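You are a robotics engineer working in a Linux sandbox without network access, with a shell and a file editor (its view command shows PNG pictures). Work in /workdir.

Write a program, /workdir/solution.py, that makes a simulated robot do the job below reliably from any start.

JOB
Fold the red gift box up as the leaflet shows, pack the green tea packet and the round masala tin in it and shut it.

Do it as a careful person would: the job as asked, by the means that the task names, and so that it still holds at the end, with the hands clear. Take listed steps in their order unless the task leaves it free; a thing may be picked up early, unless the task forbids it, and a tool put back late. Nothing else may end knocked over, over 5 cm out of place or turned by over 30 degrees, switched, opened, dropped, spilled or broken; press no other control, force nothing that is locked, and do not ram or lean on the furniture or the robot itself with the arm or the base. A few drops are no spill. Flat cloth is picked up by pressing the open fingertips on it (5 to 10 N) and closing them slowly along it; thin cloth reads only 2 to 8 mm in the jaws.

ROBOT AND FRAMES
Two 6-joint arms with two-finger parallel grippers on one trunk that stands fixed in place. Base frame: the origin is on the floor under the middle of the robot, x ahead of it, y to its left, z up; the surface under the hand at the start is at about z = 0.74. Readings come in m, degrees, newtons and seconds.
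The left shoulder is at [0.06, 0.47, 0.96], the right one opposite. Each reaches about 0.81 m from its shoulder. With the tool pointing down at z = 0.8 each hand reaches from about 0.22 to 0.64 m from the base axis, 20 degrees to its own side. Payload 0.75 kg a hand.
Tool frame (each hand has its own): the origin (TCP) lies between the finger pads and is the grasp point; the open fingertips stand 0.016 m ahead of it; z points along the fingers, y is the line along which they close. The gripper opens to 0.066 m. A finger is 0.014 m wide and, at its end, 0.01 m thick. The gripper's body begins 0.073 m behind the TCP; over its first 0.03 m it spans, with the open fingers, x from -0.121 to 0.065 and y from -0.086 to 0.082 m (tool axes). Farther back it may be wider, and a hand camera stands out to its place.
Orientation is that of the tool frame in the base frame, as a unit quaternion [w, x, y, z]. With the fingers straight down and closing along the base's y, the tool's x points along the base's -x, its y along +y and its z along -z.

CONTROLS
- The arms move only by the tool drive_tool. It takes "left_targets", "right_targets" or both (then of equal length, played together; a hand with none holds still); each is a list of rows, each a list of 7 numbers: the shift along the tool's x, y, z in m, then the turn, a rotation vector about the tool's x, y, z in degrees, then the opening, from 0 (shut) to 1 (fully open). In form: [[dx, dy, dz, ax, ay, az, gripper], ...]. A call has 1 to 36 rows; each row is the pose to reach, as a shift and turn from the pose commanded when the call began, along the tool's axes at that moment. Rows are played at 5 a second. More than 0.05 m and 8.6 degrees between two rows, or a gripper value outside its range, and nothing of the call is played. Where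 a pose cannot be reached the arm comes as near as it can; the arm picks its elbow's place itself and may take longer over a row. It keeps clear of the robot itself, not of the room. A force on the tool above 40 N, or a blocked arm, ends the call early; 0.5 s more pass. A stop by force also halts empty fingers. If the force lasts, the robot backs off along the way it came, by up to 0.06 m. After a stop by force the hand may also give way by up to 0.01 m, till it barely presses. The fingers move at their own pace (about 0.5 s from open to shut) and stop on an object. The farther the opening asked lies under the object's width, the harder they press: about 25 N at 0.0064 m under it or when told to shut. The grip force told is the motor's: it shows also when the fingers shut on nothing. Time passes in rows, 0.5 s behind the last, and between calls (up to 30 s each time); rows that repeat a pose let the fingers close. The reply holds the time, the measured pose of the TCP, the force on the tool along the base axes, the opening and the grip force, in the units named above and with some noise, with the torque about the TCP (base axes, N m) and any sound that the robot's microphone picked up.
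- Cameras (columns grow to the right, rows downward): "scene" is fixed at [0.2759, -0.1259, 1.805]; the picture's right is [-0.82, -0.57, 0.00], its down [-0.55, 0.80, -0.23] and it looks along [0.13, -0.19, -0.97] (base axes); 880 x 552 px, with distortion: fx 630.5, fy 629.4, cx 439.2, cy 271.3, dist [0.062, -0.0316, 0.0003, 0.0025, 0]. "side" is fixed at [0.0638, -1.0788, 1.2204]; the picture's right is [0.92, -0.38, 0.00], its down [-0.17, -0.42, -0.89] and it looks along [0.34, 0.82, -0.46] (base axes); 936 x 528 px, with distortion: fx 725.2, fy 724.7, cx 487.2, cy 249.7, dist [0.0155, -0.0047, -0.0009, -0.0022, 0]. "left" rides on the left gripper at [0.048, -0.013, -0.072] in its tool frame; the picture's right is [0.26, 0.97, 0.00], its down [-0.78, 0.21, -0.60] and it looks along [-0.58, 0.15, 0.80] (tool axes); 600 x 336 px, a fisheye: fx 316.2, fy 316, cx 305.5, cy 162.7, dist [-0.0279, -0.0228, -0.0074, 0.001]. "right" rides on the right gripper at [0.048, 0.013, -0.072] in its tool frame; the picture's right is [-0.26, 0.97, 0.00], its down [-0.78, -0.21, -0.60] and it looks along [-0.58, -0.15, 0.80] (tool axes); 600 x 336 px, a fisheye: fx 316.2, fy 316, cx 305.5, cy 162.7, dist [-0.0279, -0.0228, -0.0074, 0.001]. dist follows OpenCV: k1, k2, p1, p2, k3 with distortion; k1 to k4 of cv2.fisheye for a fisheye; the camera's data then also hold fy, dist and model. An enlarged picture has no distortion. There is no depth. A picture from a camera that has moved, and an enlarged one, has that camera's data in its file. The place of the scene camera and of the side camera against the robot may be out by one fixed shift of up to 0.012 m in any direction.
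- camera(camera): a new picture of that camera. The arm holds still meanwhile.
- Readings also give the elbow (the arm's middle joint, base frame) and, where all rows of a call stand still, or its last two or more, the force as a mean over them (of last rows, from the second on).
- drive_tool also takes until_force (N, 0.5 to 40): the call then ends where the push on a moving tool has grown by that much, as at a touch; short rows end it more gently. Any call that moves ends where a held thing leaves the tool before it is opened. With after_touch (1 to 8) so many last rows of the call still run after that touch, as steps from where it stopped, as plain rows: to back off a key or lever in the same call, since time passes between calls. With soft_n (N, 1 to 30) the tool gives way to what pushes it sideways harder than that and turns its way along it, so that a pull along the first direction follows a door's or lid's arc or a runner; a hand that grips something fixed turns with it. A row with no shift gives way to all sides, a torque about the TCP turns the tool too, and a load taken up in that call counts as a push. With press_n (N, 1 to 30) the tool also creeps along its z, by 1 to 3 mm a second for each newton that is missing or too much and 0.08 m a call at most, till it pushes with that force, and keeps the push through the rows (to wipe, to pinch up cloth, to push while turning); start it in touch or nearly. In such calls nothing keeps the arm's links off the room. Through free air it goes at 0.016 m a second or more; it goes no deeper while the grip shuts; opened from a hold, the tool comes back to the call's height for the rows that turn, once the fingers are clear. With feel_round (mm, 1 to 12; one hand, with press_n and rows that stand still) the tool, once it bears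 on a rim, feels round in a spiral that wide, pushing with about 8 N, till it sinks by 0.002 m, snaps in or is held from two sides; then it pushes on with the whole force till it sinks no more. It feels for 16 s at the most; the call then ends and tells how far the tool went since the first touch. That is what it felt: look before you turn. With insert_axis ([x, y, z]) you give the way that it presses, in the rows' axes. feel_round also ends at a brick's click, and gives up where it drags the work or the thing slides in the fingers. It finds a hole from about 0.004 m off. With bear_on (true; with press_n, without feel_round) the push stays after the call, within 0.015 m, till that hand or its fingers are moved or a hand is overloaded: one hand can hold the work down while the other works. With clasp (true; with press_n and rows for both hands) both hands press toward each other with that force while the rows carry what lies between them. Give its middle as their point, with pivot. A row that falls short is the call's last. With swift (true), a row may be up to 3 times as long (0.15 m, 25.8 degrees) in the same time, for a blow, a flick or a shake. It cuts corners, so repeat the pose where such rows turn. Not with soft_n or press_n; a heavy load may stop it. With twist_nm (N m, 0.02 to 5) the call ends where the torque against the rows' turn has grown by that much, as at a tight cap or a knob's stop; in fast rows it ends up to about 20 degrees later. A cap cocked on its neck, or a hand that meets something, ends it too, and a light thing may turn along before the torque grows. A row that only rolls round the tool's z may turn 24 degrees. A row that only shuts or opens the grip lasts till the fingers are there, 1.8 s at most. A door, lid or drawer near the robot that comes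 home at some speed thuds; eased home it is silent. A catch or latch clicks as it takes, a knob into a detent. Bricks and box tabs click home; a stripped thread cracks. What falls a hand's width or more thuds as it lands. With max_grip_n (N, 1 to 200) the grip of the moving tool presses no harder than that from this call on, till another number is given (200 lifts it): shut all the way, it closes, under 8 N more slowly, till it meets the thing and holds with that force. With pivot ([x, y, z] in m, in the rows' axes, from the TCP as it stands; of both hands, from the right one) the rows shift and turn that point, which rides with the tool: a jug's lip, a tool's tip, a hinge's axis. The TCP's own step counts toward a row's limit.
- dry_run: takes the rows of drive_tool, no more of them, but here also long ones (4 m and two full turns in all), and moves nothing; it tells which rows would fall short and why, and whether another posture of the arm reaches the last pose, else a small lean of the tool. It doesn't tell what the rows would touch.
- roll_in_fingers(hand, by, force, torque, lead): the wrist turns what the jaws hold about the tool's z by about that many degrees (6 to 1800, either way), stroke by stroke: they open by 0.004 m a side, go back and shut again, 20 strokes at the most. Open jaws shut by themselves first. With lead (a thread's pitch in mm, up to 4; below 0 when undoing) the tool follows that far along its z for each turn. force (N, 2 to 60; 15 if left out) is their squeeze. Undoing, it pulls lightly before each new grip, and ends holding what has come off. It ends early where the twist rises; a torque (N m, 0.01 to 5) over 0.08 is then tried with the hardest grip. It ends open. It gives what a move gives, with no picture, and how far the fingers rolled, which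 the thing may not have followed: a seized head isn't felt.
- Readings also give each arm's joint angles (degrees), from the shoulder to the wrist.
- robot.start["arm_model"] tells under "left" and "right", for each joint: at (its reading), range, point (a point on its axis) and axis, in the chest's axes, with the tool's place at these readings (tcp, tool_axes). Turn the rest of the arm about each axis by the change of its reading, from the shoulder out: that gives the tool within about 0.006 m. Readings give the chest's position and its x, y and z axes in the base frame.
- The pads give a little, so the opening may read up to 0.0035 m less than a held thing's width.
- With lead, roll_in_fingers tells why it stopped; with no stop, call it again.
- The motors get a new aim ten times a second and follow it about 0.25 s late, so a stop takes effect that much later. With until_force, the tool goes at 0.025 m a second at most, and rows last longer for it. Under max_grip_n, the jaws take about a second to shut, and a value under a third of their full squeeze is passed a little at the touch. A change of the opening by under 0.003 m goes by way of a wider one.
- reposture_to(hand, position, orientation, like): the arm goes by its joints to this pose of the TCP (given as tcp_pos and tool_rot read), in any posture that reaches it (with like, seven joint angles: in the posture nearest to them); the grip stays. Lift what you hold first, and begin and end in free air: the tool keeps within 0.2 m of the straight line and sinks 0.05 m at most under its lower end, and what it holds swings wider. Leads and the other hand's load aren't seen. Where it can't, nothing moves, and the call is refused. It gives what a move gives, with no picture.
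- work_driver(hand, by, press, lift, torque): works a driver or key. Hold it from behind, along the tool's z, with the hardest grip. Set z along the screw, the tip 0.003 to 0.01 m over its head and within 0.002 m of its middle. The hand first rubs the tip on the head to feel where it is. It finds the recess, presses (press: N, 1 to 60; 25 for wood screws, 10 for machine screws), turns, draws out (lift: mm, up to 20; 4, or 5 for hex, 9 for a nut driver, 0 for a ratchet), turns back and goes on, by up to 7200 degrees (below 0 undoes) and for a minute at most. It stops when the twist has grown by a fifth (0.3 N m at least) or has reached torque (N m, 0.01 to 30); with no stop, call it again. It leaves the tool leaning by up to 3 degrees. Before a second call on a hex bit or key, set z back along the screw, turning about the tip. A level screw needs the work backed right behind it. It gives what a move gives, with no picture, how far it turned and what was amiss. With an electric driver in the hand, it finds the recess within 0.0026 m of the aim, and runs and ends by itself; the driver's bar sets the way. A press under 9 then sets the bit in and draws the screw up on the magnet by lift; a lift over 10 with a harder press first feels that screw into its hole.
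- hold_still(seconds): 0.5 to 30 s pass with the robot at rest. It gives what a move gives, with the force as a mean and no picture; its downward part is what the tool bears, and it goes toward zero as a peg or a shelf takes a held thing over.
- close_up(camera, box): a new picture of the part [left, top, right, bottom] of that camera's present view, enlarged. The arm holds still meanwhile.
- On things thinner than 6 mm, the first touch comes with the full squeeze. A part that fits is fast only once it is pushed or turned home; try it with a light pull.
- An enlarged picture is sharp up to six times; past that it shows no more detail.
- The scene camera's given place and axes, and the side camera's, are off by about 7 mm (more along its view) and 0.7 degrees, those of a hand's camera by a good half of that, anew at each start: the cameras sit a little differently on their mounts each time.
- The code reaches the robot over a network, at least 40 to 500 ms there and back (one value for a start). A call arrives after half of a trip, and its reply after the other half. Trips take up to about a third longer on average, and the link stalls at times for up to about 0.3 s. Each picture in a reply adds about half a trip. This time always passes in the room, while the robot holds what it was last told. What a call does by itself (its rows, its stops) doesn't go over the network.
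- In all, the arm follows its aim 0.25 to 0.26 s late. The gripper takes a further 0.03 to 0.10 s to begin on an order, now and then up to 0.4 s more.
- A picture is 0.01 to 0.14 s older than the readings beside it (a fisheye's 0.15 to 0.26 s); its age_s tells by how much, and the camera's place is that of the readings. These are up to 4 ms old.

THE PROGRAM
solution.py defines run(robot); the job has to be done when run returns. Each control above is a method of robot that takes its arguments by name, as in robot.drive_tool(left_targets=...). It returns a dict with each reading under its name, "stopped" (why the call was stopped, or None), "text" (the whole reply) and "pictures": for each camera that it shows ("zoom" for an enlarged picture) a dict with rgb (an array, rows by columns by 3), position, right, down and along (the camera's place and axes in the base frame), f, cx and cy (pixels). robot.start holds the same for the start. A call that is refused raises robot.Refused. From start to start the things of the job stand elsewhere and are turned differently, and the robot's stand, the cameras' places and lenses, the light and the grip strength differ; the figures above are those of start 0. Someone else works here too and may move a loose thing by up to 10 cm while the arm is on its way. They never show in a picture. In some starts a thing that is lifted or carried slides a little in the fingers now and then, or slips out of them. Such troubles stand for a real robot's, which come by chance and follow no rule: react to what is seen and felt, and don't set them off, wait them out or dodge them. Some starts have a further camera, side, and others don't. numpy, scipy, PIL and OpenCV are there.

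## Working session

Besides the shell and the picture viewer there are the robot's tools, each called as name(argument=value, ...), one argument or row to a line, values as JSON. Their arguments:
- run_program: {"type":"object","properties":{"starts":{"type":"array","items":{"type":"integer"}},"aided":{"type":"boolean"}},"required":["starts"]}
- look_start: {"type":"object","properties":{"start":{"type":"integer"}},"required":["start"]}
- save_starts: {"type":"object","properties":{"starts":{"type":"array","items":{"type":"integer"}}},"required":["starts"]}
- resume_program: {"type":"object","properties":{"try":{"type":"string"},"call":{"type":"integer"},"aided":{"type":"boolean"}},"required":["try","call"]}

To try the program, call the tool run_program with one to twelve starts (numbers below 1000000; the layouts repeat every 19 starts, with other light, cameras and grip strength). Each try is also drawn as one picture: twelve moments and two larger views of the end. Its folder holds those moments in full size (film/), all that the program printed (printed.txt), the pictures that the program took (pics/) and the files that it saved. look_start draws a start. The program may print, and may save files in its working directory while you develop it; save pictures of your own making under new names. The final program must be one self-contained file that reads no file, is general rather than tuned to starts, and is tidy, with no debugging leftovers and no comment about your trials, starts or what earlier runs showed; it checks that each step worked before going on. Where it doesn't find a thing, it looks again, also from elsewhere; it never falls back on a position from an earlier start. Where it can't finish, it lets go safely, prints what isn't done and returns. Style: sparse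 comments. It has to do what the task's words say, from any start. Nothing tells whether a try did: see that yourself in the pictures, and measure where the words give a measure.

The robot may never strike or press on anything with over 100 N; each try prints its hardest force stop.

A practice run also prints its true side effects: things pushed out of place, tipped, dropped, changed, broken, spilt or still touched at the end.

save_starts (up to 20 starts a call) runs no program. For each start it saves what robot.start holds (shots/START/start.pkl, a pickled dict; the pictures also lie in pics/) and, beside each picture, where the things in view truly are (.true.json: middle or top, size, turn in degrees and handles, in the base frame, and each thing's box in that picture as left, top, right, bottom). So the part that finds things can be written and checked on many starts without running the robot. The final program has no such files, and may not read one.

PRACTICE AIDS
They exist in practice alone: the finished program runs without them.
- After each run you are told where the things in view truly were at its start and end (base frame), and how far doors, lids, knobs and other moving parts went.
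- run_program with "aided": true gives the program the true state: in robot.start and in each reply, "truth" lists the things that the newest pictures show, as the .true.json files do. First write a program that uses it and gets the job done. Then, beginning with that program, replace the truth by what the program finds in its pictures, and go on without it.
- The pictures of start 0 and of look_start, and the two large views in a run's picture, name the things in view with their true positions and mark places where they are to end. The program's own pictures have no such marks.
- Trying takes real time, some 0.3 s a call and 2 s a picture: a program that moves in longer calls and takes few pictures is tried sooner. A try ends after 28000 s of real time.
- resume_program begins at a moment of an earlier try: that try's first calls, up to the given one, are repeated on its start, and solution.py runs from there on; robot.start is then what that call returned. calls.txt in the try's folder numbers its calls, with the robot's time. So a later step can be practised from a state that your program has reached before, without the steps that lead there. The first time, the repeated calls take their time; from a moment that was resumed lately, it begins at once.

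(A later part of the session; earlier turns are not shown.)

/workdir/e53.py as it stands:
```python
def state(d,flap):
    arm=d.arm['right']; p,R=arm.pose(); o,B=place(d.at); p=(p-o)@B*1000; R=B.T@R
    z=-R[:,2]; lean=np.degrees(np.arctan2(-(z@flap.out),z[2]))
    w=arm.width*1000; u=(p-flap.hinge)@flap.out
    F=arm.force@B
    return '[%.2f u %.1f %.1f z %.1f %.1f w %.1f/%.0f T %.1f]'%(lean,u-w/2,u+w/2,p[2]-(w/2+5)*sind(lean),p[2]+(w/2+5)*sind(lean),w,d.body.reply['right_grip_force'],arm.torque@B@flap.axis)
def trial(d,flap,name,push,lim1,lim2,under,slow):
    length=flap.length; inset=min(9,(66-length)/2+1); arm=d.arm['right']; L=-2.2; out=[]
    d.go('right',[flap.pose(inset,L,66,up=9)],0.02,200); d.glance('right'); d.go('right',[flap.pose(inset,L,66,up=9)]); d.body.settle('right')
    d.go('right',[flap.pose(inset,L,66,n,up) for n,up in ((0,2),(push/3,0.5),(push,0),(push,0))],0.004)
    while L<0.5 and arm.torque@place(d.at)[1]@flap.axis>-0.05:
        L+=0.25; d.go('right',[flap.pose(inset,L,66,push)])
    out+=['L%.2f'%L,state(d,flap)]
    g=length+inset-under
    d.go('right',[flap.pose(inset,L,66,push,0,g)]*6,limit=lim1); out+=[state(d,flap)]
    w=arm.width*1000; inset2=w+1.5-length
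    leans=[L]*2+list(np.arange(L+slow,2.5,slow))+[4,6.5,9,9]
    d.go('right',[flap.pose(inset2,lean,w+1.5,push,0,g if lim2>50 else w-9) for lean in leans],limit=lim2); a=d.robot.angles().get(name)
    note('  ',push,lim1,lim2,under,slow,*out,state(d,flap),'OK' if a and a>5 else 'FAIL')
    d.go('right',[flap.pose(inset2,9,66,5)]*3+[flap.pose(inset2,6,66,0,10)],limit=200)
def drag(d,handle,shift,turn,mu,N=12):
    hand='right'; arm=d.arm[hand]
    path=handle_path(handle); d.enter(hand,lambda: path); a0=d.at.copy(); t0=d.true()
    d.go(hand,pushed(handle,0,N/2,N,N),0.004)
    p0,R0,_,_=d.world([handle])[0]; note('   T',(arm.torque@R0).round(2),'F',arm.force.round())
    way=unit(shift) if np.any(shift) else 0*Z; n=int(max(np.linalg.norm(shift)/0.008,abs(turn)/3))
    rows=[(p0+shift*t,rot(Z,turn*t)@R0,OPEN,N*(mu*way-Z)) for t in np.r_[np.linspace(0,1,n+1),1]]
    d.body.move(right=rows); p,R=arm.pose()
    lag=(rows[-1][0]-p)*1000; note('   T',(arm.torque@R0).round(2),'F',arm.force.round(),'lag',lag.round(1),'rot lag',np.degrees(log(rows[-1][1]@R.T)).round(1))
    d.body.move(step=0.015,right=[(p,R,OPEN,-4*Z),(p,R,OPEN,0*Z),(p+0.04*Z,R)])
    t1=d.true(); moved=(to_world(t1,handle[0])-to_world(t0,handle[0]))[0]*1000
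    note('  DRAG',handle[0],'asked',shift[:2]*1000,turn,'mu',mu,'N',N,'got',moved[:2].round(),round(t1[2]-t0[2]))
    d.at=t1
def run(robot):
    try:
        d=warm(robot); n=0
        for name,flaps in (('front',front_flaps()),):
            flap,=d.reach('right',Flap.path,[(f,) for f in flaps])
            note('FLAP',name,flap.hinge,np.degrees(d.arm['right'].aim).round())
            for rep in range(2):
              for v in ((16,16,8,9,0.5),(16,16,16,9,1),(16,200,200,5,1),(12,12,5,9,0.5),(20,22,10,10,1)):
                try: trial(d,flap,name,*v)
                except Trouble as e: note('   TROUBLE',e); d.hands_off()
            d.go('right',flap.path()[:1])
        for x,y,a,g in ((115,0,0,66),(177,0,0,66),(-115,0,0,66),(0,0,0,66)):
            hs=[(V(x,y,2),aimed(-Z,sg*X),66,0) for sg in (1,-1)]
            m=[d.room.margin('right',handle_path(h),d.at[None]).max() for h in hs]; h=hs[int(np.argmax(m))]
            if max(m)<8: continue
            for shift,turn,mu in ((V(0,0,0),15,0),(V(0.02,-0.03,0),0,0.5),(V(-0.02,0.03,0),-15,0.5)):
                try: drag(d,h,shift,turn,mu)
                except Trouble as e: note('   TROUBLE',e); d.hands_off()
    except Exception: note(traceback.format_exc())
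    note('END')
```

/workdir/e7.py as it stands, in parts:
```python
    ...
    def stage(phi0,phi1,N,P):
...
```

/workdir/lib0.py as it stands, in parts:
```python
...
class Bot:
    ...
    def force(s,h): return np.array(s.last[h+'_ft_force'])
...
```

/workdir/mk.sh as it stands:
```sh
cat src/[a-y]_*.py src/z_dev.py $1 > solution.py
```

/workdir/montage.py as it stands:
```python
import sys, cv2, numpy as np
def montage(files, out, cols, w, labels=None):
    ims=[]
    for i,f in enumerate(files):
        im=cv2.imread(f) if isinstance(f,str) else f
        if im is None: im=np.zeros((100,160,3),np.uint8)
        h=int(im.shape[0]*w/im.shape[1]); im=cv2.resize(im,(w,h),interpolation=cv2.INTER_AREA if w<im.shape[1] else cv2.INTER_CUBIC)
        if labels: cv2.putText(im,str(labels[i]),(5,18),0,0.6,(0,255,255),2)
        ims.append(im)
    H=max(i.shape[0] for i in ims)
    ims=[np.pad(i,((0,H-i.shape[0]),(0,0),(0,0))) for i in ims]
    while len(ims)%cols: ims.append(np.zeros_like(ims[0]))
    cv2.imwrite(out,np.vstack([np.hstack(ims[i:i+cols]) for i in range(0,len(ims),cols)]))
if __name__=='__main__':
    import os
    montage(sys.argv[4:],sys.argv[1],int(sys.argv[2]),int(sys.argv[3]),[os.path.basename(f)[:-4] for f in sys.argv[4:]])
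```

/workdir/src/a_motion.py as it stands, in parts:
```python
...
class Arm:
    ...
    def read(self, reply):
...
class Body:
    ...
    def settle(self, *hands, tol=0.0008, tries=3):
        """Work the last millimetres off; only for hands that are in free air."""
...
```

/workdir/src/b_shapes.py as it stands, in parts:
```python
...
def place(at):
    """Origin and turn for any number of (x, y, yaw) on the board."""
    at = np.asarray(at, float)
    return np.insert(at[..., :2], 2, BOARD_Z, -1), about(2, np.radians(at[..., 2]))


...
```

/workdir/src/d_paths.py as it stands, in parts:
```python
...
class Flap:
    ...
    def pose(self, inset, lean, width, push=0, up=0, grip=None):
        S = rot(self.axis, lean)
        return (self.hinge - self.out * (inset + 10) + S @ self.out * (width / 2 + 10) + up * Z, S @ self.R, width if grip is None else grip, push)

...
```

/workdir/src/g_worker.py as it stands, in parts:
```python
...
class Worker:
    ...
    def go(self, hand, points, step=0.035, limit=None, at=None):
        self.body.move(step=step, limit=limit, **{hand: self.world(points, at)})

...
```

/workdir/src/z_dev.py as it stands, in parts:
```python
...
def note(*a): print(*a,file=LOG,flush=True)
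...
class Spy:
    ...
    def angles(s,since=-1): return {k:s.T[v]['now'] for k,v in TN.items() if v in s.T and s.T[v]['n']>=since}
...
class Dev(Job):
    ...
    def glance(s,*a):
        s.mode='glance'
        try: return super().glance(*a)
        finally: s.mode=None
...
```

```bash
cd /workdir; for s in 15 4; do grep -v glance runs/068_start$s/log.txt | cut -c1-200; done
```

```text
WARM /workdir/calib/15.pkl
FLAP front [ 40. -56.   2.] [45. 55. 49. -0. 76. 72.]
   16 16 8 9 0.5 L-1.70 [-1.17 u -3.8 61.8 z 1.8 0.2 w 65.6/0 T -0.5] [-1.56 u 0.1 55.5 z 2.0 0.2 w 55.4/5 T -0.4] [8.22 u -0.2 48.0 z 1.4 9.7 w 48.2/0 T -0.4] FAIL
   16 16 16 9 1 L-1.45 [-1.15 u -5.9 60.0 z 1.6 0.1 w 65.9/0 T -0.4] [-1.10 u -1.2 54.2 z 1.7 0.5 w 55.4/6 T -0.4] [8.19 u 2.5 48.6 z 1.8 9.8 w 46.1/0 T -0.3] FAIL
   16 200 200 5 1 L-1.20 [-1.27 u -5.7 60.2 z 1.8 0.2 w 65.9/0 T -0.4] [-1.41 u -3.5 56.6 z 1.9 0.1 w 60.1/7 T -0.2] [7.89 u -6.4 50.6 z 1.6 10.8 w 57.0/0 T -0.3] FAIL
   12 12 5 9 0.5 L-1.20 [-1.39 u -6.5 59.1 z 1.5 -0.3 w 65.6/0 T -0.3] [-1.17 u -1.6 53.5 z 1.6 0.3 w 55.1/5 T -0.2] [7.94 u -0.7 45.9 z 1.6 9.4 w 46.6/0 T -0.3] FAIL
   20 22 10 10 1 L-1.45 [-1.13 u -4.0 61.3 z 1.6 0.1 w 65.3/0 T -0.5] [-1.09 u -0.0 54.7 z 1.9 0.6 w 54.7/6 T -0.4] [8.06 u 0.2 47.1 z 1.2 9.2 w 46.9/0 T -0.4] FAIL
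   16 16 8 9 0.5 L-1.70 [-1.57 u -6.6 59.2 z 1.9 -0.2 w 65.8/0 T -0.1] [-1.64 u -2.9 53.3 z 1.9 0.0 w 56.2/6 T -0.2] [8.39 u -1.2 49.7 z 1.9 10.8 w 50.9/0 T -0.3] FAIL
   16 16 16 9 1 L-1.45 [-1.36 u -6.9 58.3 z 1.5 -0.2 w 65.2/0 T -0.2] [-1.11 u -1.9 54.2 z 1.6 0.3 w 56.1/7 T -0.3] [8.32 u 0.5 49.4 z 2.4 10.9 w 48.9/5 T -0.3] OK
   16 200 200 5 1 L-1.20 [-1.26 u -7.0 58.5 z 1.8 0.1 w 65.5/0 T -0.4] [-1.24 u -4.2 54.7 z 1.8 0.3 w 58.9/4 T -0.4] [8.38 u -5.9 50.9 z 1.9 11.6 w 56.8/0 T -0.3] FAIL
   12 12 5 9 0.5 L-1.45 [-1.41 u -6.7 59.5 z 1.7 -0.2 w 66.2/0 T -0.1] [-1.43 u -2.4 53.1 z 2.0 0.3 w 55.5/5 T -0.3] [7.92 u -1.6 45.2 z 1.7 9.5 w 46.8/0 T -0.3] FAIL
   20 22 10 10 1 L-1.45 [-1.26 u -4.6 60.9 z 1.7 0.1 w 65.5/0 T -0.5] [-1.39 u -1.2 54.2 z 2.1 0.5 w 55.4/9 T -0.5] [8.33 u -1.3 53.7 z 1.5 11.0 w 55.0/8 T -0.5] OK
   T [ 0.15 -0.06 -0.02] F [ 1. -0. 14.]
   T [ 0.33 -0.05  0.48] F [-1.  2. 16.] lag [ 5.  -2.7  0. ] rot lag [-0.2 -0.5  1. ]
  DRAG [115.   0.   2.] asked [0. 0.] 15 mu 0 N 12 got [-1. -1.] 6
   T [ 0.06 -0.07  0.05] F [-1. -1. 16.]
   T [-0.26  0.11  0.06] F [2. 5. 5.] lag [-9.5 12.9 -0.3] rot lag [0.8 0.6 0.9]
  DRAG [115.   0.   2.] asked [ 20. -30.] 0 mu 0.5 N 12 got [ 28. -41.] -3
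   T [ 0.31 -0.06  0.03] F [-2. -1. 18.]
   T [ 0.48  0.05 -0.3 ] F [ 3. -6. 14.] lag [ 7.1 -9.3 -0.1] rot lag [-0.7 -0.3 -1.3]
  DRAG [115.   0.   2.] asked [-20.  30.] -15 mu 0.5 N 12 got [-32.  41.] -5
   T [0.22 0.05 0.03] F [ 0.  1. 16.]
   T [0.27 0.01 0.46] F [-1.  3. 16.] lag [-1.2  0.8 -0. ] rot lag [-0.1 -0.   1.4]
  DRAG [177.   0.   2.] asked [0. 0.] 15 mu 0 N 12 got [-0.  1.] 12
   T [-0.24  0.08 -0.12] F [ 0. -1. 17.]
   T [-0.22  0.12  0.04] F [-0.  6.  6.] lag [-6.8 10.5 -0.4] rot lag [0.8 0.1 0.4]
  DRAG [177.   0.   2.] asked [ 20. -30.] 0 mu 0.5 N 12 got [ 27. -36.] 3
   T [ 0.01 -0.13  0.12] F [ 0. -0. 15.]
   T [ 0.41 -0.02 -0.27] F [ 3. -8. 16.] lag [ 3.7 -5.3  0.1] rot lag [-0.2 -0.1 -0.9]
  DRAG [177.   0.   2.] asked [-20.  30.] -15 mu 0.5 N 12 got [-24.  30.] -6
   T [-0.44 -0.12  0.02] F [-6. -3. 17.]
   T [-0.28 -0.07  0.47] F [-5. -3. 18.] lag [-0.5  0.6  0.4] rot lag [0.1 0.1 0.8]
  DRAG [-115.    0.    2.] asked [0. 0.] 15 mu 0 N 12 got [-1.  1.] 13
   T [ 0.23 -0.12  0.1 ] F [-3.  0. 16.]
   T [-0.44  0.04  0.04] F [-7.  3. 13.] lag [-11.5  20.8  -0.4] rot lag [1.  0.8 1.4]
  DRAG [-115.    0.    2.] asked [ 20. -30.] 0 mu 0.5 N 12 got [ 30. -52.] -3
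   T [0.26 0.05 0.05] F [ 2.  0. 16.]
   T [ 0.3   0.02 -0.22] F [10.  1.  6.] lag [ 15.3 -29.   -0.4] rot lag [-1.3 -1.1 -2.6]
  DRAG [-115.    0.    2.] asked [-20.  30.] -15 mu 0.5 N 12 got [-41.  58.] -3
   T [ 0.18 -0.17  0.08] F [-1.  0. 14.]
   T [0.34 0.07 0.59] F [-3.  2. 17.] lag [4.3 1.1 0.1] rot lag [ 0.  -0.8  1.5]
  DRAG [0. 0. 2.] asked [0. 0.] 15 mu 0 N 12 got [1. 0.] 1
   T [-0.1  -0.07 -0.16] F [-1. -2. 18.]
   T [-0.66 -0.01 -0.15] F [-9.  3. 16.] lag [-5.1  9.2 -0.2] rot lag [ 0.6  0.4 -0.3]
  DRAG [0. 0. 2.] asked [ 20. -30.] 0 mu 0.5 N 12 got [ 23. -32.] -1
   T [-0.13 -0.12  0.17] F [ 0.  1. 15.]
   T [ 0.21  0.03 -0.19] F [4. 0. 4.] lag [ 18.  -18.7  -0.3] rot lag [-0.7 -0.6 -2. ]
  DRAG [0. 0. 2.] asked [-20.  30.] -15 mu 0.5 N 12 got [-37.  40.] 0
END
WARM /workdir/calib/4.pkl
FLAP front [ 40. -56.   2.] [57. 43. 72. -0. 65. 16.]
   16 16 8 9 0.5 L-1.45 [-1.29 u -6.0 60.0 z 2.7 1.0 w 66.0/0 T -0.3] [-1.18 u -0.2 55.6 z 2.6 1.3 w 55.8/9 T -0.3] [8.25 u 0.0 55.0 z 2.3 11.6 w 55.0/6 T -0.4] OK
   16 16 16 9 1 L-1.20 [-1.21 u -5.2 60.7 z 2.5 0.9 w 65.9/0 T -0.3] [-1.13 u 0.7 55.4 z 2.7 1.4 w 54.7/4 T -0.2] [8.44 u 7.1 52.5 z 2.2 10.4 w 45.4/0 T -0.2] FAIL
   16 200 200 5 1 L-1.20 [-1.20 u -5.4 60.0 z 2.4 0.8 w 65.4/0 T -0.4] [-1.14 u -2.7 56.2 z 2.4 1.1 w 58.9/6 T -0.5] [8.28 u -2.8 55.8 z 2.3 12.2 w 58.6/4 T -0.5] OK
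   12 12 5 9 0.5 L-1.45 [-1.29 u -6.2 59.6 z 2.7 1.0 w 65.8/0 T -0.2] [-1.28 u 1.0 55.2 z 2.6 1.2 w 54.2/3 T -0.2] [8.18 u 2.0 48.9 z 2.6 10.7 w 46.9/0 T -0.3] FAIL
   20 22 10 10 1 L-1.20 [-1.26 u -3.7 61.7 z 2.3 0.7 w 65.4/0 T -0.2] [-1.20 u 0.7 57.0 z 2.3 0.9 w 56.3/13 T -0.5] [8.08 u 0.5 56.8 z 2.3 11.6 w 56.3/9 T -0.6] OK
   16 16 8 9 0.5 L-1.45 [-1.35 u -4.7 61.2 z 2.6 0.9 w 65.9/0 T -0.2] [-1.41 u -0.2 55.7 z 2.8 1.1 w 55.9/5 T -0.2] [8.34 u 0.5 55.3 z 2.4 11.8 w 54.8/7 T -0.4] OK
   16 16 16 9 1 L-1.20 [-1.32 u -5.5 59.9 z 2.6 0.9 w 65.4/0 T -0.1] [-1.11 u -0.2 55.5 z 2.7 1.4 w 55.7/6 T -0.3] [8.26 u 5.1 51.0 z 2.3 10.3 w 45.9/0 T -0.3] FAIL
   16 200 200 5 1 L-1.45 [-1.28 u -5.1 60.6 z 2.6 0.9 w 65.7/0 T -0.3] [-1.28 u -2.3 57.0 z 2.7 1.2 w 59.3/6 T -0.3] [8.18 u -2.4 54.9 z 2.3 11.9 w 57.3/0 T -0.4] FAIL
   12 12 5 9 0.5 L-1.20 [-1.18 u -5.5 60.4 z 2.2 0.7 w 65.9/0 T -0.3] [-1.06 u 0.4 54.9 z 2.6 1.5 w 54.5/2 T -0.1] [8.21 u 3.3 47.8 z 2.3 10.1 w 44.5/0 T -0.3] FAIL
   20 22 10 10 1 L-0.95 [-1.01 u -4.8 60.8 z 2.4 1.1 w 65.6/0 T -0.6] [-0.95 u 0.3 55.7 z 2.7 1.6 w 55.4/9 T -0.3] [8.67 u 0.3 55.3 z 2.2 12.0 w 55.0/9 T -0.5] OK
   T [-0.01  0.1   0.04] F [ 2.  1. 18.]
   T [ 0.42 -0.2   0.43] F [-2. -3. 18.] lag [ 0.7  3.6 -0.3] rot lag [ 0.2 -0.4  1.3]
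  DRAG [115.   0.   2.] asked [0. 0.] 15 mu 0 N 12 got [-1. -1.] 13
   T [-0.55  0.02 -0.1 ] F [ 2. -1. 16.]
   T [-0.33  0.03  0.15] F [1. 6. 6.] lag [-9.1 13.9 -0.6] rot lag [0.6 0.4 0.9]
  DRAG [115.   0.   2.] asked [ 20. -30.] 0 mu 0.5 N 12 got [ 11. -37.] -2
   T [-0.04  0.04  0.15] F [-2. -1. 19.]
   T [ 0.61  0.24 -0.17] F [ 3. -5. 15.] lag [ 5.5 -9.4 -0.5] rot lag [-0.7 -0.  -1.2]
  DRAG [115.   0.   2.] asked [-20.  30.] -15 mu 0.5 N 12 got [-27.  38.] -7
   T [-0.1   0.14  0.09] F [ 1.  2. 19.]
   T [ 0.15 -0.15  0.54] F [-4. -1. 20.] lag [-0.2  1.7 -0.2] rot lag [ 0.1 -0.2  1.5]
  DRAG [177.   0.   2.] asked [0. 0.] 15 mu 0 N 12 got [-2. -2.] 11
   T [-0.18 -0.12 -0.18] F [-2. -1. 15.]
   T [-0.28  0.05  0.08] F [1. 6. 6.] lag [-7.1  8.5 -0.5] rot lag [0.5 0.3 0.9]
  DRAG [177.   0.   2.] asked [ 20. -30.] 0 mu 0.5 N 12 got [ 29. -35.] 5
   T [-0.16  0.1  -0.01] F [ 2.  1. 16.]
   T [ 0.42  0.08 -0.1 ] F [ 1. -6. 12.] lag [ 3.1 -7.1 -0.3] rot lag [-0.3  0.1 -1.1]
  DRAG [177.   0.   2.] asked [-20.  30.] -15 mu 0.5 N 12 got [-25.  35.] -10
   T [-0.22  0.1  -0.14] F [ 1.  1. 16.]
   T [0.39 0.05 0.53] F [-3. -2. 18.] lag [ 0.3  6.3 -0.4] rot lag [ 0.6 -0.4  1. ]
  DRAG [0. 0. 2.] asked [0. 0.] 15 mu 0 N 12 got [ 1. -0.] 1
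   T [0.13 0.07 0.01] F [ 2.  1. 14.]
   T [-0.34 -0.02  0.1 ] F [3. 7. 5.] lag [-14.1  21.7  -1.1] rot lag [0.9 0.3 1.6]
  DRAG [0. 0. 2.] asked [ 20. -30.] 0 mu 0.5 N 12 got [ 31. -46.] -1
   T [-0.34  0.05 -0.14] F [ 0. -1. 15.]
   T [ 0.46  0.14 -0.1 ] F [ 0. -8. 13.] lag [ 10.4 -12.9  -0.9] rot lag [-0.5 -0.3 -1.2]
  DRAG [0. 0. 2.] asked [-20.  30.] -15 mu 0.5 N 12 got [-32.  37.] -5
END
```

```bash
cd /workdir
python3 - <<'EOF'
s=open('e53.py').read()
a=s.index('def trial'); b=s.index('def drag')
s=s[:a]+'''def trial(d,flap,name,N,lim1,lim2,under,slow):
    length=flap.length; inset=min(9,(66-length)/2+1); arm=d.arm['right']; L=-2.0; out=[]; push=N-3
    d.go('right',[flap.pose(inset,L,66,up=9)],0.02,200); d.glance('right'); d.go('right',[flap.pose(inset,L,66,up=9)]); d.body.settle('right')
    d.go('right',[flap.pose(inset,L,66,n,up) for n,up in ((0,2),(push/3,0.5),(push,0),(push,0))],0.004)
    for k in range(10):
        T=arm.torque@place(d.at)[1]@flap.axis
        if k and T<-0.05 and arm.force[2]>N-3: break
        L+=0.25*(T>-0.05 or k==0); push=min(push+0.7*(N-arm.force[2])*(k>0),38); d.go('right',[flap.pose(inset,L,66,push)])
    out+=['L%.2f p%.0f F%.0f'%(L,push,arm.force[2]),state(d,flap)]
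    g=length+inset-under
    d.go('right',[flap.pose(inset,L,66,push,0,g)]*6,limit=lim1); out+=[state(d,flap)]
    w=arm.width*1000; inset2=w+1.5-length
    leans=[L]+list(np.arange(L+slow,2.5,slow))+[4,6.5,9,9]
    d.go('right',[flap.pose(inset2,lean,w+1.5,push,0,g) for lean in leans],limit=lim2); a=d.robot.angles().get(name)
    note('  ',N,lim1,lim2,slow,*out,state(d,flap),'OK' if a and a>5 else 'FAIL')
    d.go('right',[flap.pose(inset2,9,66,5)]*3+[flap.pose(inset2,6,66,0,10)],limit=200)
'''+s[s.index('def run'):]
s=s.replace("((16,16,8,9,0.5),(16,16,16,9,1),(16,200,200,5,1),(12,12,5,9,0.5),(20,22,10,10,1))","((24,11,7,10,1),(24,9,9,10,1),(24,12,5,10,1),(20,8,6,10,2))")
a=s.index('        for x,y,a,g'); b=s.index('    except Exception')
s=s[:a]+s[b:]
open('e54.py','w').write(s)
EOF
sh mk.sh e54.py
```

```text
(no output)
```

run_program(
  starts=[15,10],
  aided=true,
)

```text
start 15: the program ran to its end; ended at 179 s after 132 calls; force stops 0; side effects: none; picture: runs/069_start15/film.png
truly, at the start (base frame, m): red gift box middle [0.458, -0.163, 0.747], turned 153.0 degrees; green tea packet middle [0.392, 0.211, 0.754], turned 59.0 degrees; red gift box inside top [0.456, -0.166, 0.748], turned 153.0 degrees; round masala tin middle [0.31, 0.088, 0.754], turned 177.0 degrees; red gift box back wall middle [0.418, -0.238, 0.747], turned to -0.0 degrees (shut 90.0, open 0.0); red gift box right back ear middle [0.323, -0.187, 0.747], turned to 0.0 degrees (shut 90.0, open 0.0); red gift box lid middle [0.38, -0.313, 0.747], turned to -0.0 degrees (shut 90.0, open 0.0); grey work board middle [0.453, -0.165, 0.743], turned -89.0 degrees; red gift box right lid wing middle [0.291, -0.269, 0.747], turned to 0.0 degrees (shut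 90.0, open 0.0); red gift box right outer wall middle [0.355, -0.11, 0.747], turned to 0.0 degrees (shut 90.0, open 0.0); red gift box left back ear middle [0.515, -0.287, 0.747], turned to 0.0 degrees (shut 90.0, open 0.0); red gift box right wall top middle [0.328, -0.096, 0.747], turned to -0.0 degrees (shut 90.0, open 0.0); red gift box left lid wing middle [0.467, -0.36, 0.747], turned to 0.0 degrees (shut 90.0, open 0.0); red gift box right front ear middle [0.4, -0.039, 0.747], turned to -0.0 degrees (shut 90.0, open 0.0); red gift box tuck flap middle [0.343, -0.384, 0.747], turned to -0.0 degrees (shut 90.0, open 0.0); red gift box left outer wall middle [0.56, -0.216, 0.747], turned to 0.0 degrees (shut 90.0, open 0.0)
truly, at the end (base frame, m): red gift box middle [0.441, -0.195, 0.747], turned 159.0 degrees; green tea packet middle [0.392, 0.211, 0.754], turned 59.0 degrees; red gift box inside top [0.439, -0.198, 0.748], turned 159.0 degrees; round masala tin middle [0.31, 0.088, 0.754], turned 177.0 degrees; red gift box front wall middle [0.472, -0.116, 0.747], turned to 0.8 degrees (shut 90.0, open 0.0); red gift box right front ear middle [0.37, -0.078, 0.747], turned to 0.2 degrees (shut 90.0, open 0.0); grey work board middle [0.452, -0.165, 0.743], turned -89.0 degrees; red gift box right outer wall middle [0.334, -0.153, 0.747], turned to 0.1 degrees (shut 90.0, open 0.0); red gift box right wall top middle [0.305, -0.142, 0.747], turned to 0.0 degrees (shut 90.0, open 0.0); red gift box left front ear middle [0.572, -0.156, 0.747], turned to 0.1 degrees (shut 90.0, open 0.0); red gift box right inner wall middle [0.276, -0.131, 0.747], turned to 0.0 degrees (shut 90.0, open 0.0); red gift box left outer wall middle [0.548, -0.236, 0.747], turned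 to 0.0 degrees (shut 90.0, open 0.0); red gift box back wall middle [0.41, -0.274, 0.747], turned to -0.0 degrees (shut 90.0, open 0.0); red gift box right back ear middle [0.31, -0.233, 0.747], turned to 0.2 degrees (shut 90.0, open 0.0); red gift box left wall top middle [0.577, -0.248, 0.747], turned to 0.1 degrees (shut 90.0, open 0.0); red gift box left back ear middle [0.511, -0.312, 0.747], turned to 0.1 degrees (shut 90.0, open 0.0)
truly, parts that move: red gift box back wall turns from 90 (shut) to 0 (open) degrees: -0 at the start, -0 to -0 on the way, -0 at the end; red gift box right back ear turns from 90 (shut) to 0 (open) degrees: 0 at the start, 0 to 0.2 on the way, 0.2 at the end; red gift box lid turns from 90 (shut) to 0 (open) degrees: -0 at the start, -0 to -0 on the way, -0 at the end; red gift box right lid wing turns from 90 (shut) to 0 (open) degrees: 0 at the start, 0 to 0 on the way, 0 at the end; red gift box right outer wall turns from 90 (shut) to 0 (open) degrees: 0 at the start, 0 to 0.3 on the way, 0.1 at the end; red gift box left back ear turns from 90 (shut) to 0 (open) degrees: 0 at the start, 0 to 0.1 on the way, 0.1 at the end; red gift box right wall top turns from 90 (shut) to 0 (open) degrees: -0 at the start, -0 to 0.1 on the way, 0 at the end; red gift box left lid wing turns from 90 (shut) to 0 (open) degrees: 0 at the start, 0 to 0 on the way, 0 at the end

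start 10: the program ran to its end; ended at 177 s after 133 calls; force stops 0; side effects: none; picture: runs/069_start10/film.png
truly, at the start (base frame, m): red gift box middle [0.303, -0.187, 0.747], turned -158.0 degrees; green tea packet middle [0.579, 0.129, 0.754], turned 48.0 degrees; red gift box inside top [0.305, -0.191, 0.748], turned -158.0 degrees; round masala tin middle [0.47, 0.064, 0.754], turned -68.0 degrees; grey work board middle [0.371, -0.204, 0.743], turned -135.0 degrees; red gift box left outer wall middle [0.41, -0.144, 0.747], turned to 0.0 degrees (shut 90.0, open 0.0); red gift box back wall middle [0.335, -0.266, 0.747], turned to -0.0 degrees (shut 90.0, open 0.0); red gift box left back ear middle [0.435, -0.224, 0.747], turned to 0.0 degrees (shut 90.0, open 0.0); red gift box left wall top middle [0.439, -0.133, 0.747], turned to -0.0 degrees (shut 90.0, open 0.0); red gift box left inner wall middle [0.468, -0.121, 0.747], turned to -0.0 degrees (shut 90.0, open 0.0); red gift box left front ear middle [0.372, -0.07, 0.747], turned to -0.0 degrees (shut 90.0, open 0.0); red gift box front wall middle [0.272, -0.109, 0.747], turned to 0.0 degrees (shut 90.0, open 0.0); red gift box left lid wing middle [0.459, -0.308, 0.747], turned to 0.0 degrees (shut 90.0, open 0.0); red gift box lid middle [0.367, -0.344, 0.747], turned to -0.0 degrees (shut 90.0, open 0.0); red gift box right back ear middle [0.234, -0.305, 0.747], turned to 0.0 degrees (shut 90.0, open 0.0); red gift box right outer wall middle [0.197, -0.23, 0.747], turned to 0.0 degrees (shut 90.0, open 0.0)
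truly, at the end (base frame, m): red gift box middle [0.302, -0.202, 0.747], turned -155.0 degrees; green tea packet middle [0.579, 0.129, 0.754], turned 48.0 degrees; red gift box inside top [0.304, -0.206, 0.748], turned -155.0 degrees; round masala tin middle [0.47, 0.064, 0.754], turned -68.0 degrees; red gift box front wall middle [0.267, -0.126, 0.747], turned to 0.1 degrees (shut 90.0, open 0.0); red gift box left front ear middle [0.366, -0.082, 0.747], turned to 0.1 degrees (shut 90.0, open 0.0); red gift box left outer wall middle [0.406, -0.155, 0.747], turned to 0.1 degrees (shut 90.0, open 0.0); grey work board middle [0.371, -0.205, 0.743], turned -135.0 degrees; red gift box left wall top middle [0.435, -0.142, 0.747], turned to 0.0 degrees (shut 90.0, open 0.0); red gift box right front ear middle [0.169, -0.172, 0.747], turned to 0.1 degrees (shut 90.0, open 0.0); red gift box left inner wall middle [0.463, -0.129, 0.747], turned to -0.0 degrees (shut 90.0, open 0.0); red gift box back wall middle [0.337, -0.28, 0.747], turned to -0.0 degrees (shut 90.0, open 0.0); red gift box right outer wall middle [0.197, -0.25, 0.747], turned to 0.0 degrees (shut 90.0, open 0.0); red gift box left back ear middle [0.435, -0.233, 0.747], turned to 0.1 degrees (shut 90.0, open 0.0); red gift box right wall top middle [0.169, -0.263, 0.747], turned to -0.0 degrees (shut 90.0, open 0.0); red gift box right back ear middle [0.238, -0.323, 0.747], turned to 0.0 degrees (shut 90.0, open 0.0)
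truly, parts that move: red gift box left outer wall turns from 90 (shut) to 0 (open) degrees: 0 at the start, 0 to 0.1 on the way, 0.1 at the end; red gift box back wall turns from 90 (shut) to 0 (open) degrees: -0 at the start, -0 to -0 on the way, -0 at the end; red gift box left back ear turns from 90 (shut) to 0 (open) degrees: 0 at the start, 0 to 0.1 on the way, 0.1 at the end; red gift box left wall top turns from 90 (shut) to 0 (open) degrees: -0 at the start, -0 to -0 on the way, 0 at the end; red gift box left inner wall turns from 90 (shut) to 0 (open) degrees: -0 at the start, -0 to -0 on the way, -0 at the end; red gift box left front ear turns from 90 (shut) to 0 (open) degrees: -0 at the start, -0 to 0.1 on the way, 0.1 at the end; red gift box front wall turns from 90 (shut) to 0 (open) degrees: 0 at the start, 0 to 11.7 on the way, 0.1 at the end; red gift box left lid wing turns from 90 (shut) to 0 (open) degrees: 0 at the start, 0 to 0 on the way, 0 at the end
```

```bash
cd /workdir; for s in 15 10; do grep -v glance runs/069_start$s/log.txt | cut -c1-200; done
```

```text
WARM /workdir/calib/15.pkl
FLAP front [ 40. -56.   2.] [45. 55. 49.  0. 76. 72.]
   24 11 7 1 L-1.25 p32 F22 [-1.17 u -5.7 59.5 z 1.7 0.1 w 65.2/0 T -0.7] [-1.31 u -5.4 57.1 z 1.6 -0.0 w 62.5/9 T -0.7] [7.63 u -8.5 42.9 z 1.3 9.5 w 51.4/0 T -0.5] FAIL
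   24 9 9 1 L-1.75 p34 F22 [-1.07 u -4.6 59.8 z 1.7 0.3 w 64.4/0 T -0.5] [-1.29 u -4.1 56.9 z 1.6 0.0 w 61.0/8 T -0.5] [8.12 u -7.9 52.5 z 1.3 11.2 w 60.4/9 T -0.8] OK
   24 12 5 1 L-1.50 p33 F21 [-1.33 u -6.1 59.6 z 1.8 0.0 w 65.7/0 T -0.1] [-1.35 u -4.6 57.8 z 1.8 0.0 w 62.4/11 T -0.2] [7.53 u -7.6 43.5 z 1.3 9.3 w 51.1/0 T -0.6] FAIL
   20 8 6 2 L-1.50 p30 F20 [-1.24 u -6.0 59.8 z 1.6 -0.0 w 65.8/0 T -0.5] [-1.38 u -5.2 57.2 z 1.7 -0.1 w 62.4/5 T -0.0] [7.21 u -9.2 41.8 z 1.5 9.1 w 51.0/0 T -0.3] FAIL
   24 11 7 1 L-1.50 p33 F23 [-1.09 u -5.2 60.4 z 1.7 0.2 w 65.6/0 T -0.9] [-1.36 u -4.4 56.8 z 1.7 -0.0 w 61.2/9 T -0.5] [8.27 u -6.9 53.4 z 1.4 11.5 w 60.3/6 T -0.8] OK
   24 9 9 1 L-1.50 p33 F23 [-1.04 u -4.9 60.8 z 1.8 0.4 w 65.7/0 T -0.6] [-1.36 u -4.4 57.2 z 1.8 0.1 w 61.6/6 T -0.2] [7.82 u -6.2 47.3 z 1.4 10.0 w 53.5/0 T -0.5] FAIL
   24 12 5 1 L-1.50 p34 F23 [-1.34 u -5.9 59.7 z 1.6 -0.2 w 65.6/0 T -0.2] [-1.34 u -4.6 57.1 z 1.7 -0.0 w 61.7/12 T -0.4] [7.92 u -8.1 52.6 z 1.4 11.2 w 60.7/4 T -0.8] OK
   20 8 6 2 L-1.50 p30 F19 [-1.42 u -6.6 58.9 z 2.0 0.1 w 65.5/0 T -0.1] [-1.40 u -5.6 57.7 z 1.7 -0.1 w 63.3/7 T -0.4] [7.78 u -8.0 43.6 z 1.4 9.8 w 51.6/0 T -0.5] FAIL
END
WARM /workdir/calib/10.pkl
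FLAP front [-40. -56.   2.] [56. 32. 94.  0. 54. 34.]
   24 11 7 1 L-1.50 p32 F21 [-1.28 u -5.5 59.9 z 2.2 0.6 w 65.4/0 T -0.3] [-1.36 u -4.5 57.8 z 2.1 0.3 w 62.3/9 T -0.1] [8.14 u -4.5 48.7 z 1.4 10.3 w 53.2/0 T -0.5] FAIL
   24 9 9 1 L-1.25 p34 F24 [-1.06 u -4.8 60.5 z 1.6 0.2 w 65.3/0 T -0.7] [-1.25 u -4.2 57.0 z 1.9 0.3 w 61.2/8 T -0.3] [8.10 u -4.7 55.8 z 1.5 11.4 w 60.5/7 T -0.8] OK
   24 12 5 1 L-1.75 p37 F22 [-1.14 u -5.1 60.2 z 1.8 0.3 w 65.3/0 T -0.6] [-1.11 u -4.3 56.5 z 2.0 0.6 w 60.8/12 T -0.7] [8.08 u -4.5 46.9 z 1.7 10.4 w 51.4/0 T -0.6] FAIL
   20 8 6 2 L-1.50 p26 F18 [-1.12 u -4.7 61.0 z 1.7 0.3 w 65.7/0 T -0.7] [-1.19 u -4.4 57.5 z 1.9 0.4 w 61.9/8 T -0.6] [8.59 u -5.1 55.6 z 1.7 12.3 w 60.7/5 T -0.6] OK
   24 11 7 1 L-1.50 p34 F23 [-1.20 u -4.7 60.8 z 1.7 0.1 w 65.5/0 T -0.7] [-1.29 u -3.7 57.4 z 1.9 0.3 w 61.1/9 T -0.4] [7.87 u -3.3 50.5 z 1.7 10.4 w 53.8/0 T -0.5] FAIL
   24 9 9 1 L-1.50 p36 F22 [-1.18 u -5.9 60.0 z 2.0 0.4 w 65.9/0 T -0.4] [-1.32 u -5.0 57.3 z 2.0 0.4 w 62.3/9 T -0.5] [8.15 u -5.9 56.1 z 1.6 11.8 w 62.0/8 T -0.8] OK
   24 12 5 1 L-1.50 p34 F22 [-1.19 u -5.8 60.0 z 1.9 0.3 w 65.8/0 T -0.5] [-1.30 u -4.7 57.5 z 2.0 0.4 w 62.2/11 T -0.4] [7.72 u -4.9 47.1 z 1.7 10.1 w 52.0/0 T -0.6] FAIL
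   20 8 6 2 L-1.50 p33 F19 [-1.15 u -4.6 60.8 z 1.9 0.3 w 65.4/0 T -0.6] [-1.24 u -3.9 56.9 z 1.9 0.3 w 60.8/7 T -0.3] [7.98 u -5.5 54.9 z 1.3 11.1 w 60.4/4 T -0.7] OK
END
```

```bash
cd /workdir; python3 - <<'EOF'
s=open('e54.py').read()
a=s.index("    leans=[L]"); b=s.index("    d.go('right',[flap.pose(inset2,9,66,5)]*3")
s=s[:a]+'''    note('  ',N,lim1,lim2,slow,*out); out=[]
    for lean in list(L+slow*np.arange(1,7))+[3,9]:
        d.go('right',[flap.pose(inset2,lean,w+1.5,-push*Z-lim2*flap.out,0,g)]); st=state(d,flap)[1:-1].split()
        out.append('%s,%s,%s,%s,a%.1f'%(st[2],st[3],st[6],st[8],d.robot.angles().get(name)))
    note('      ',*out,'OK' if d.robot.angles().get(name)>5 else 'FAIL')
'''+s[b:]
s=s.replace("((24,11,7,10,1),(24,9,9,10,1),(24,12,5,10,1),(20,8,6,10,2))","((22,9,0,10,0.3),(22,9,4,10,0.3),(22,12,0,10,0.3),(18,7,3,10,0.3))")
open('e55.py','w').write(s)
EOF
sh mk.sh e55.py
```

```text
(no output)
```

run_program(
  starts=[15],
  aided=true,
)

```text
start 15: the program ran to its end; ended at 216 s after 186 calls; force stops 0; side effects: none; picture: runs/070_start15/film.png
truly, at the start (base frame, m): red gift box middle [0.458, -0.163, 0.747], turned 153.0 degrees; green tea packet middle [0.392, 0.211, 0.754], turned 59.0 degrees; red gift box inside top [0.456, -0.166, 0.748], turned 153.0 degrees; round masala tin middle [0.31, 0.088, 0.754], turned 177.0 degrees; red gift box back wall middle [0.418, -0.238, 0.747], turned to -0.0 degrees (shut 90.0, open 0.0); red gift box right back ear middle [0.323, -0.187, 0.747], turned to 0.0 degrees (shut 90.0, open 0.0); red gift box lid middle [0.38, -0.313, 0.747], turned to -0.0 degrees (shut 90.0, open 0.0); grey work board middle [0.453, -0.165, 0.743], turned -89.0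 degrees; red gift box right lid wing middle [0.291, -0.269, 0.747], turned to 0.0 degrees (shut 90.0, open 0.0); red gift box right outer wall middle [0.355, -0.11, 0.747], turned to 0.0 degrees (shut 90.0, open 0.0); red gift box left back ear middle [0.515, -0.287, 0.747], turned to 0.0 degrees (shut 90.0, open 0.0); red gift box right wall top middle [0.328, -0.096, 0.747], turned to -0.0 degrees (shut 90.0, open 0.0); red gift box left lid wing middle [0.467, -0.36, 0.747], turned to 0.0 degrees (shut 90.0, open 0.0); red gift box right front ear middle [0.4, -0.039, 0.747], turned to -0.0 degrees (shut 90.0, open 0.0); red gift box tuck flap middle [0.343, -0.384, 0.747], turned to -0.0 degrees (shut 90.0, open 0.0); red gift box left outer wall middle [0.56, -0.216, 0.747], turned to 0.0 degrees (shut 90.0, open 0.0)
truly, at the end (base frame, m): red gift box middle [0.437, -0.212, 0.747], turned 159.0 degrees; green tea packet middle [0.392, 0.211, 0.754], turned 59.0 degrees; red gift box inside top [0.435, -0.216, 0.748], turned 159.0 degrees; round masala tin middle [0.31, 0.088, 0.754], turned 177.0 degrees; red gift box front wall middle [0.468, -0.133, 0.747], turned to 0.5 degrees (shut 90.0, open 0.0); grey work board middle [0.452, -0.166, 0.743], turned -89.0 degrees; red gift box right front ear middle [0.367, -0.095, 0.747], turned to 0.2 degrees (shut 90.0, open 0.0); red gift box right outer wall middle [0.33, -0.17, 0.747], turned to 0.0 degrees (shut 90.0, open 0.0); red gift box right wall top middle [0.301, -0.159, 0.747], turned to -0.0 degrees (shut 90.0, open 0.0); red gift box left front ear middle [0.568, -0.174, 0.747], turned to 0.1 degrees (shut 90.0, open 0.0); red gift box right inner wall middle [0.272, -0.147, 0.747], turned to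 -0.0 degrees (shut 90.0, open 0.0); red gift box left outer wall middle [0.544, -0.254, 0.747], turned to 0.0 degrees (shut 90.0, open 0.0); red gift box back wall middle [0.406, -0.291, 0.747], turned to -0.0 degrees (shut 90.0, open 0.0); red gift box right back ear middle [0.306, -0.25, 0.747], turned to 0.1 degrees (shut 90.0, open 0.0); red gift box left wall top middle [0.573, -0.265, 0.747], turned to 0.1 degrees (shut 90.0, open 0.0); red gift box left back ear middle [0.507, -0.329, 0.747], turned to 0.1 degrees (shut 90.0, open 0.0)
truly, parts that move: red gift box back wall turns from 90 (shut) to 0 (open) degrees: -0 at the start, -0 to -0 on the way, -0 at the end; red gift box right back ear turns from 90 (shut) to 0 (open) degrees: 0 at the start, 0 to 0.1 on the way, 0.1 at the end; red gift box lid turns from 90 (shut) to 0 (open) degrees: -0 at the start, -0 to -0 on the way, -0 at the end; red gift box right lid wing turns from 90 (shut) to 0 (open) degrees: 0 at the start, 0 to 0 on the way, 0 at the end; red gift box right outer wall turns from 90 (shut) to 0 (open) degrees: 0 at the start, 0 to 0.3 on the way, 0 at the end; red gift box left back ear turns from 90 (shut) to 0 (open) degrees: 0 at the start, 0 to 0.1 on the way, 0.1 at the end; red gift box right wall top turns from 90 (shut) to 0 (open) degrees: -0 at the start, -0 to 0.1 on the way, -0 at the end; red gift box left lid wing turns from 90 (shut) to 0 (open) degrees: 0 at the start, 0 to 0 on the way, 0 at the end
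```

```bash
cd /workdir; for s in 15; do grep -v glance runs/070_start$s/log.txt | cut -c1-260; done
```

```text
WARM /workdir/calib/15.pkl
FLAP front [ 40. -56.   2.] [45. 55. 49.  0. 76. 72.]
   22 9 0 0.3 L-1.50 p31 F20 [-1.09 u -5.8 59.5 z 1.7 0.3 w 65.3/0 T -0.7] [-1.45 u -5.3 57.1 z 1.9 0.1 w 62.4/6 T 0.1]
       -5.4,57.1,0.5,62.5/6,a0.4 -5.5,57.0,1.0,62.5/6,a0.8 -5.6,56.9,1.0,62.5/6,a0.8 -5.6,56.9,1.5,62.5/6,a1.3 -5.7,56.8,1.3,62.5/6,a1.3 -5.9,56.6,2.2,62.5/6,a2.0 -7.5,54.9,5.3,62.4/6,a4.8 -9.2,44.5,9.5,53.7/0,a0.3 FAIL
   22 9 4 0.3 L-1.75 p33 F22 [-1.21 u -5.5 59.8 z 1.8 0.2 w 65.3/0 T -0.7] [-1.35 u -4.4 57.6 z 1.8 0.2 w 62.0/8 T 0.1]
       -6.9,54.2,0.0,61.1/9,a0.2 -6.9,54.0,0.1,60.9/9,a0.2 -7.1,54.1,0.1,61.2/9,a0.2 -8.1,52.6,0.5,60.7/7,a0.5 -8.9,51.8,0.5,60.7/7,a0.5 -9.0,51.7,0.7,60.7/7,a0.7 -10.2,49.5,3.6,59.7/6,a3.4 -13.0,38.1,8.2,51.1/0,a0.4 FAIL
   22 12 0 0.3 L-1.50 p31 F21 [-1.07 u -4.3 60.9 z 1.7 0.3 w 65.2/0 T -0.5] [-1.43 u -3.3 57.5 z 1.8 0.0 w 60.8/12 T -0.3]
       -3.4,57.3,0.1,60.7/12,a0.3 -3.4,57.3,0.7,60.7/11,a0.9 -3.4,57.3,0.7,60.7/12,a0.9 -3.5,57.2,1.1,60.7/11,a1.2 -3.3,57.0,1.4,60.3/12,a1.6 -3.3,57.0,2.0,60.3/11,a1.9 -3.7,56.7,4.8,60.4/11,a4.8 -4.7,46.6,9.4,51.3/0,a0.3 FAIL
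   18 7 3 0.3 L-1.75 p25 F16 [-1.33 u -3.9 61.7 z 1.9 0.1 w 65.6/0 T -0.3] [-1.49 u -1.6 57.5 z 1.9 0.1 w 59.1/5 T 0.1]
       -1.7,57.4,0.1,59.1/6,a0.2 -1.9,57.2,0.1,59.1/5,a0.2 -2.7,56.2,0.4,58.9/4,a0.6 -2.8,56.1,0.3,58.9/4,a0.6 -4.1,54.3,0.7,58.4/8,a0.7 -4.0,53.9,0.7,57.9/8,a0.7 -5.1,52.0,4.0,57.1/5,a3.7 -7.6,46.8,9.7,54.4/0,a0.3 FAIL
   22 9 0 0.3 L-1.50 p31 F21 [-1.20 u -6.0 59.3 z 1.7 0.2 w 65.3/0 T -0.5] [-1.34 u -5.7 57.1 z 1.6 -0.1 w 62.8/6 T -0.3]
       -5.8,56.9,0.3,62.7/5,a0.4 -5.9,56.8,0.6,62.7/5,a0.8 -6.2,56.3,1.3,62.5/5,a1.2 -6.2,56.3,1.3,62.5/6,a1.2 -6.4,56.1,1.7,62.5/6,a1.5 -6.5,56.0,2.0,62.5/5,a1.8 -7.7,54.0,4.8,61.7/6,a4.3 -9.4,44.0,9.5,53.4/0,a0.5 FAIL
   22 9 4 0.3 L-1.75 p30 F20 [-1.16 u -4.2 60.9 z 1.5 0.0 w 65.1/0 T -0.7] [-1.46 u -3.4 57.4 z 1.7 -0.1 w 60.8/7 T -0.0]
       -5.8,54.8,0.2,60.6/5,a0.4 -5.8,54.6,0.2,60.4/9,a0.4 -6.9,52.6,0.5,59.5/7,a0.5 -7.1,52.4,0.4,59.5/7,a0.4 -7.1,52.4,0.4,59.5/6,a0.4 -7.2,52.3,0.8,59.5/7,a1.0 -9.3,49.2,3.9,58.5/8,a3.7 -12.4,43.2,9.2,55.6/0,a0.3 FAIL
   22 12 0 0.3 L-1.50 p31 F20 [-1.20 u -7.2 58.3 z 1.9 0.3 w 65.5/0 T -0.6] [-1.25 u -6.8 56.9 z 1.9 0.3 w 63.7/11 T -0.6]
       -6.9,56.7,0.6,63.6/12,a0.8 -7.0,56.6,0.6,63.6/11,a0.8 -7.0,56.6,1.3,63.6/12,a1.4 -7.0,56.6,1.3,63.6/11,a1.4 -7.1,56.5,1.9,63.6/11,a2.0 -7.1,56.5,1.9,63.6/11,a2.0 -7.6,55.5,5.2,63.1/11,a4.8 -8.4,43.5,9.9,51.9/0,a0.4 FAIL
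   18 7 3 0.3 L-1.75 p26 F17 [-1.31 u -4.0 61.3 z 1.8 0.1 w 65.3/0 T -0.3] [-1.56 u -2.8 57.5 z 2.2 0.3 w 60.3/4 T 0.3]
       -4.5,55.3,-0.0,59.8/9,a0.4 -4.8,55.2,0.1,60.0/9,a0.4 -5.7,53.8,0.1,59.5/6,a0.4 -5.9,53.3,0.4,59.2/6,a0.6 -5.9,53.3,0.6,59.2/7,a0.8 -5.9,53.3,0.7,59.2/7,a0.8 -7.4,50.6,4.2,58.0/8,a4.0 -9.3,44.8,9.4,54.1/0,a0.5 FAIL
END
```

```bash
cd /workdir
ls runs/066_start6/pics | tail -30 | head -12; cat loc.py | head -40; python3 montage.py v/m.png 2 800 $(ls runs/066_start6/pics/*scene.png | sed -n 4p) $(ls runs/066_start6/pics/*zoom.png | sed -n 2p)
```

```text
097_zoom.json
097_zoom.png
099_left.json
099_left.png
101_right.json
101_right.png
105_zoom.json
105_zoom.png
106_right.json
106_right.png
110_scene.json
110_scene.png
import pickle,sys,json,glob,time
for _f in sorted(glob.glob('/workdir/src/[a-y]_*.py')): exec(open(_f).read())
np.set_printoptions(precision=3,suppress=True,linewidth=200)
def note(*a): pass
def load(n): return pickle.load(open(f'/workdir/shots/{n}/start.pkl','rb'))
def truth(n):
    T={}
    for f in glob.glob(f'/workdir/shots/{n}/pics/*.true.json'):
        j=json.load(open(f))
        for t in (j if isinstance(j,list) else j.get('things',j)): T[t['name']]=t
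    return T
def tat(t): return V(*t['centre'][:2],t['yaw'])
def draw(fit,k,scale=1):
    v=fit.views[k]; im=cv2.resize(v.picture['rgb'][...,::-1],None,fx=scale,fy=scale); _,_,_,e=fit.edges(k)
    if not len(e[0]): return im
    st,off,sight=responses(v,*e,1.5); hit=(st*np.exp(-.25*(off/1.5)**2)).max(1)>.22
    for q,h,s,d in zip(v.pixels(e[0]),hit,sight,e[2]):
        if abs(q).max()<2000: cv2.circle(im,tuple(((q+.5)*scale).astype(int)),2,((255,255,0) if d else (0,255,0)) if h else (255,0,0) if s else (0,160,255),-1)
    return im
def tile(ims,cols,w,f='v/m.png'):
    ims=[cv2.resize(i,(w,int(w*.62)),interpolation=cv2.INTER_AREA) for i in ims]; ims+=[ims[0]*0]*(-len(ims)%cols)
    cv2.imwrite('/workdir/'+f,np.vstack([np.hstack(ims[i:i+cols]) for i in range(0,len(ims),cols)]))
```

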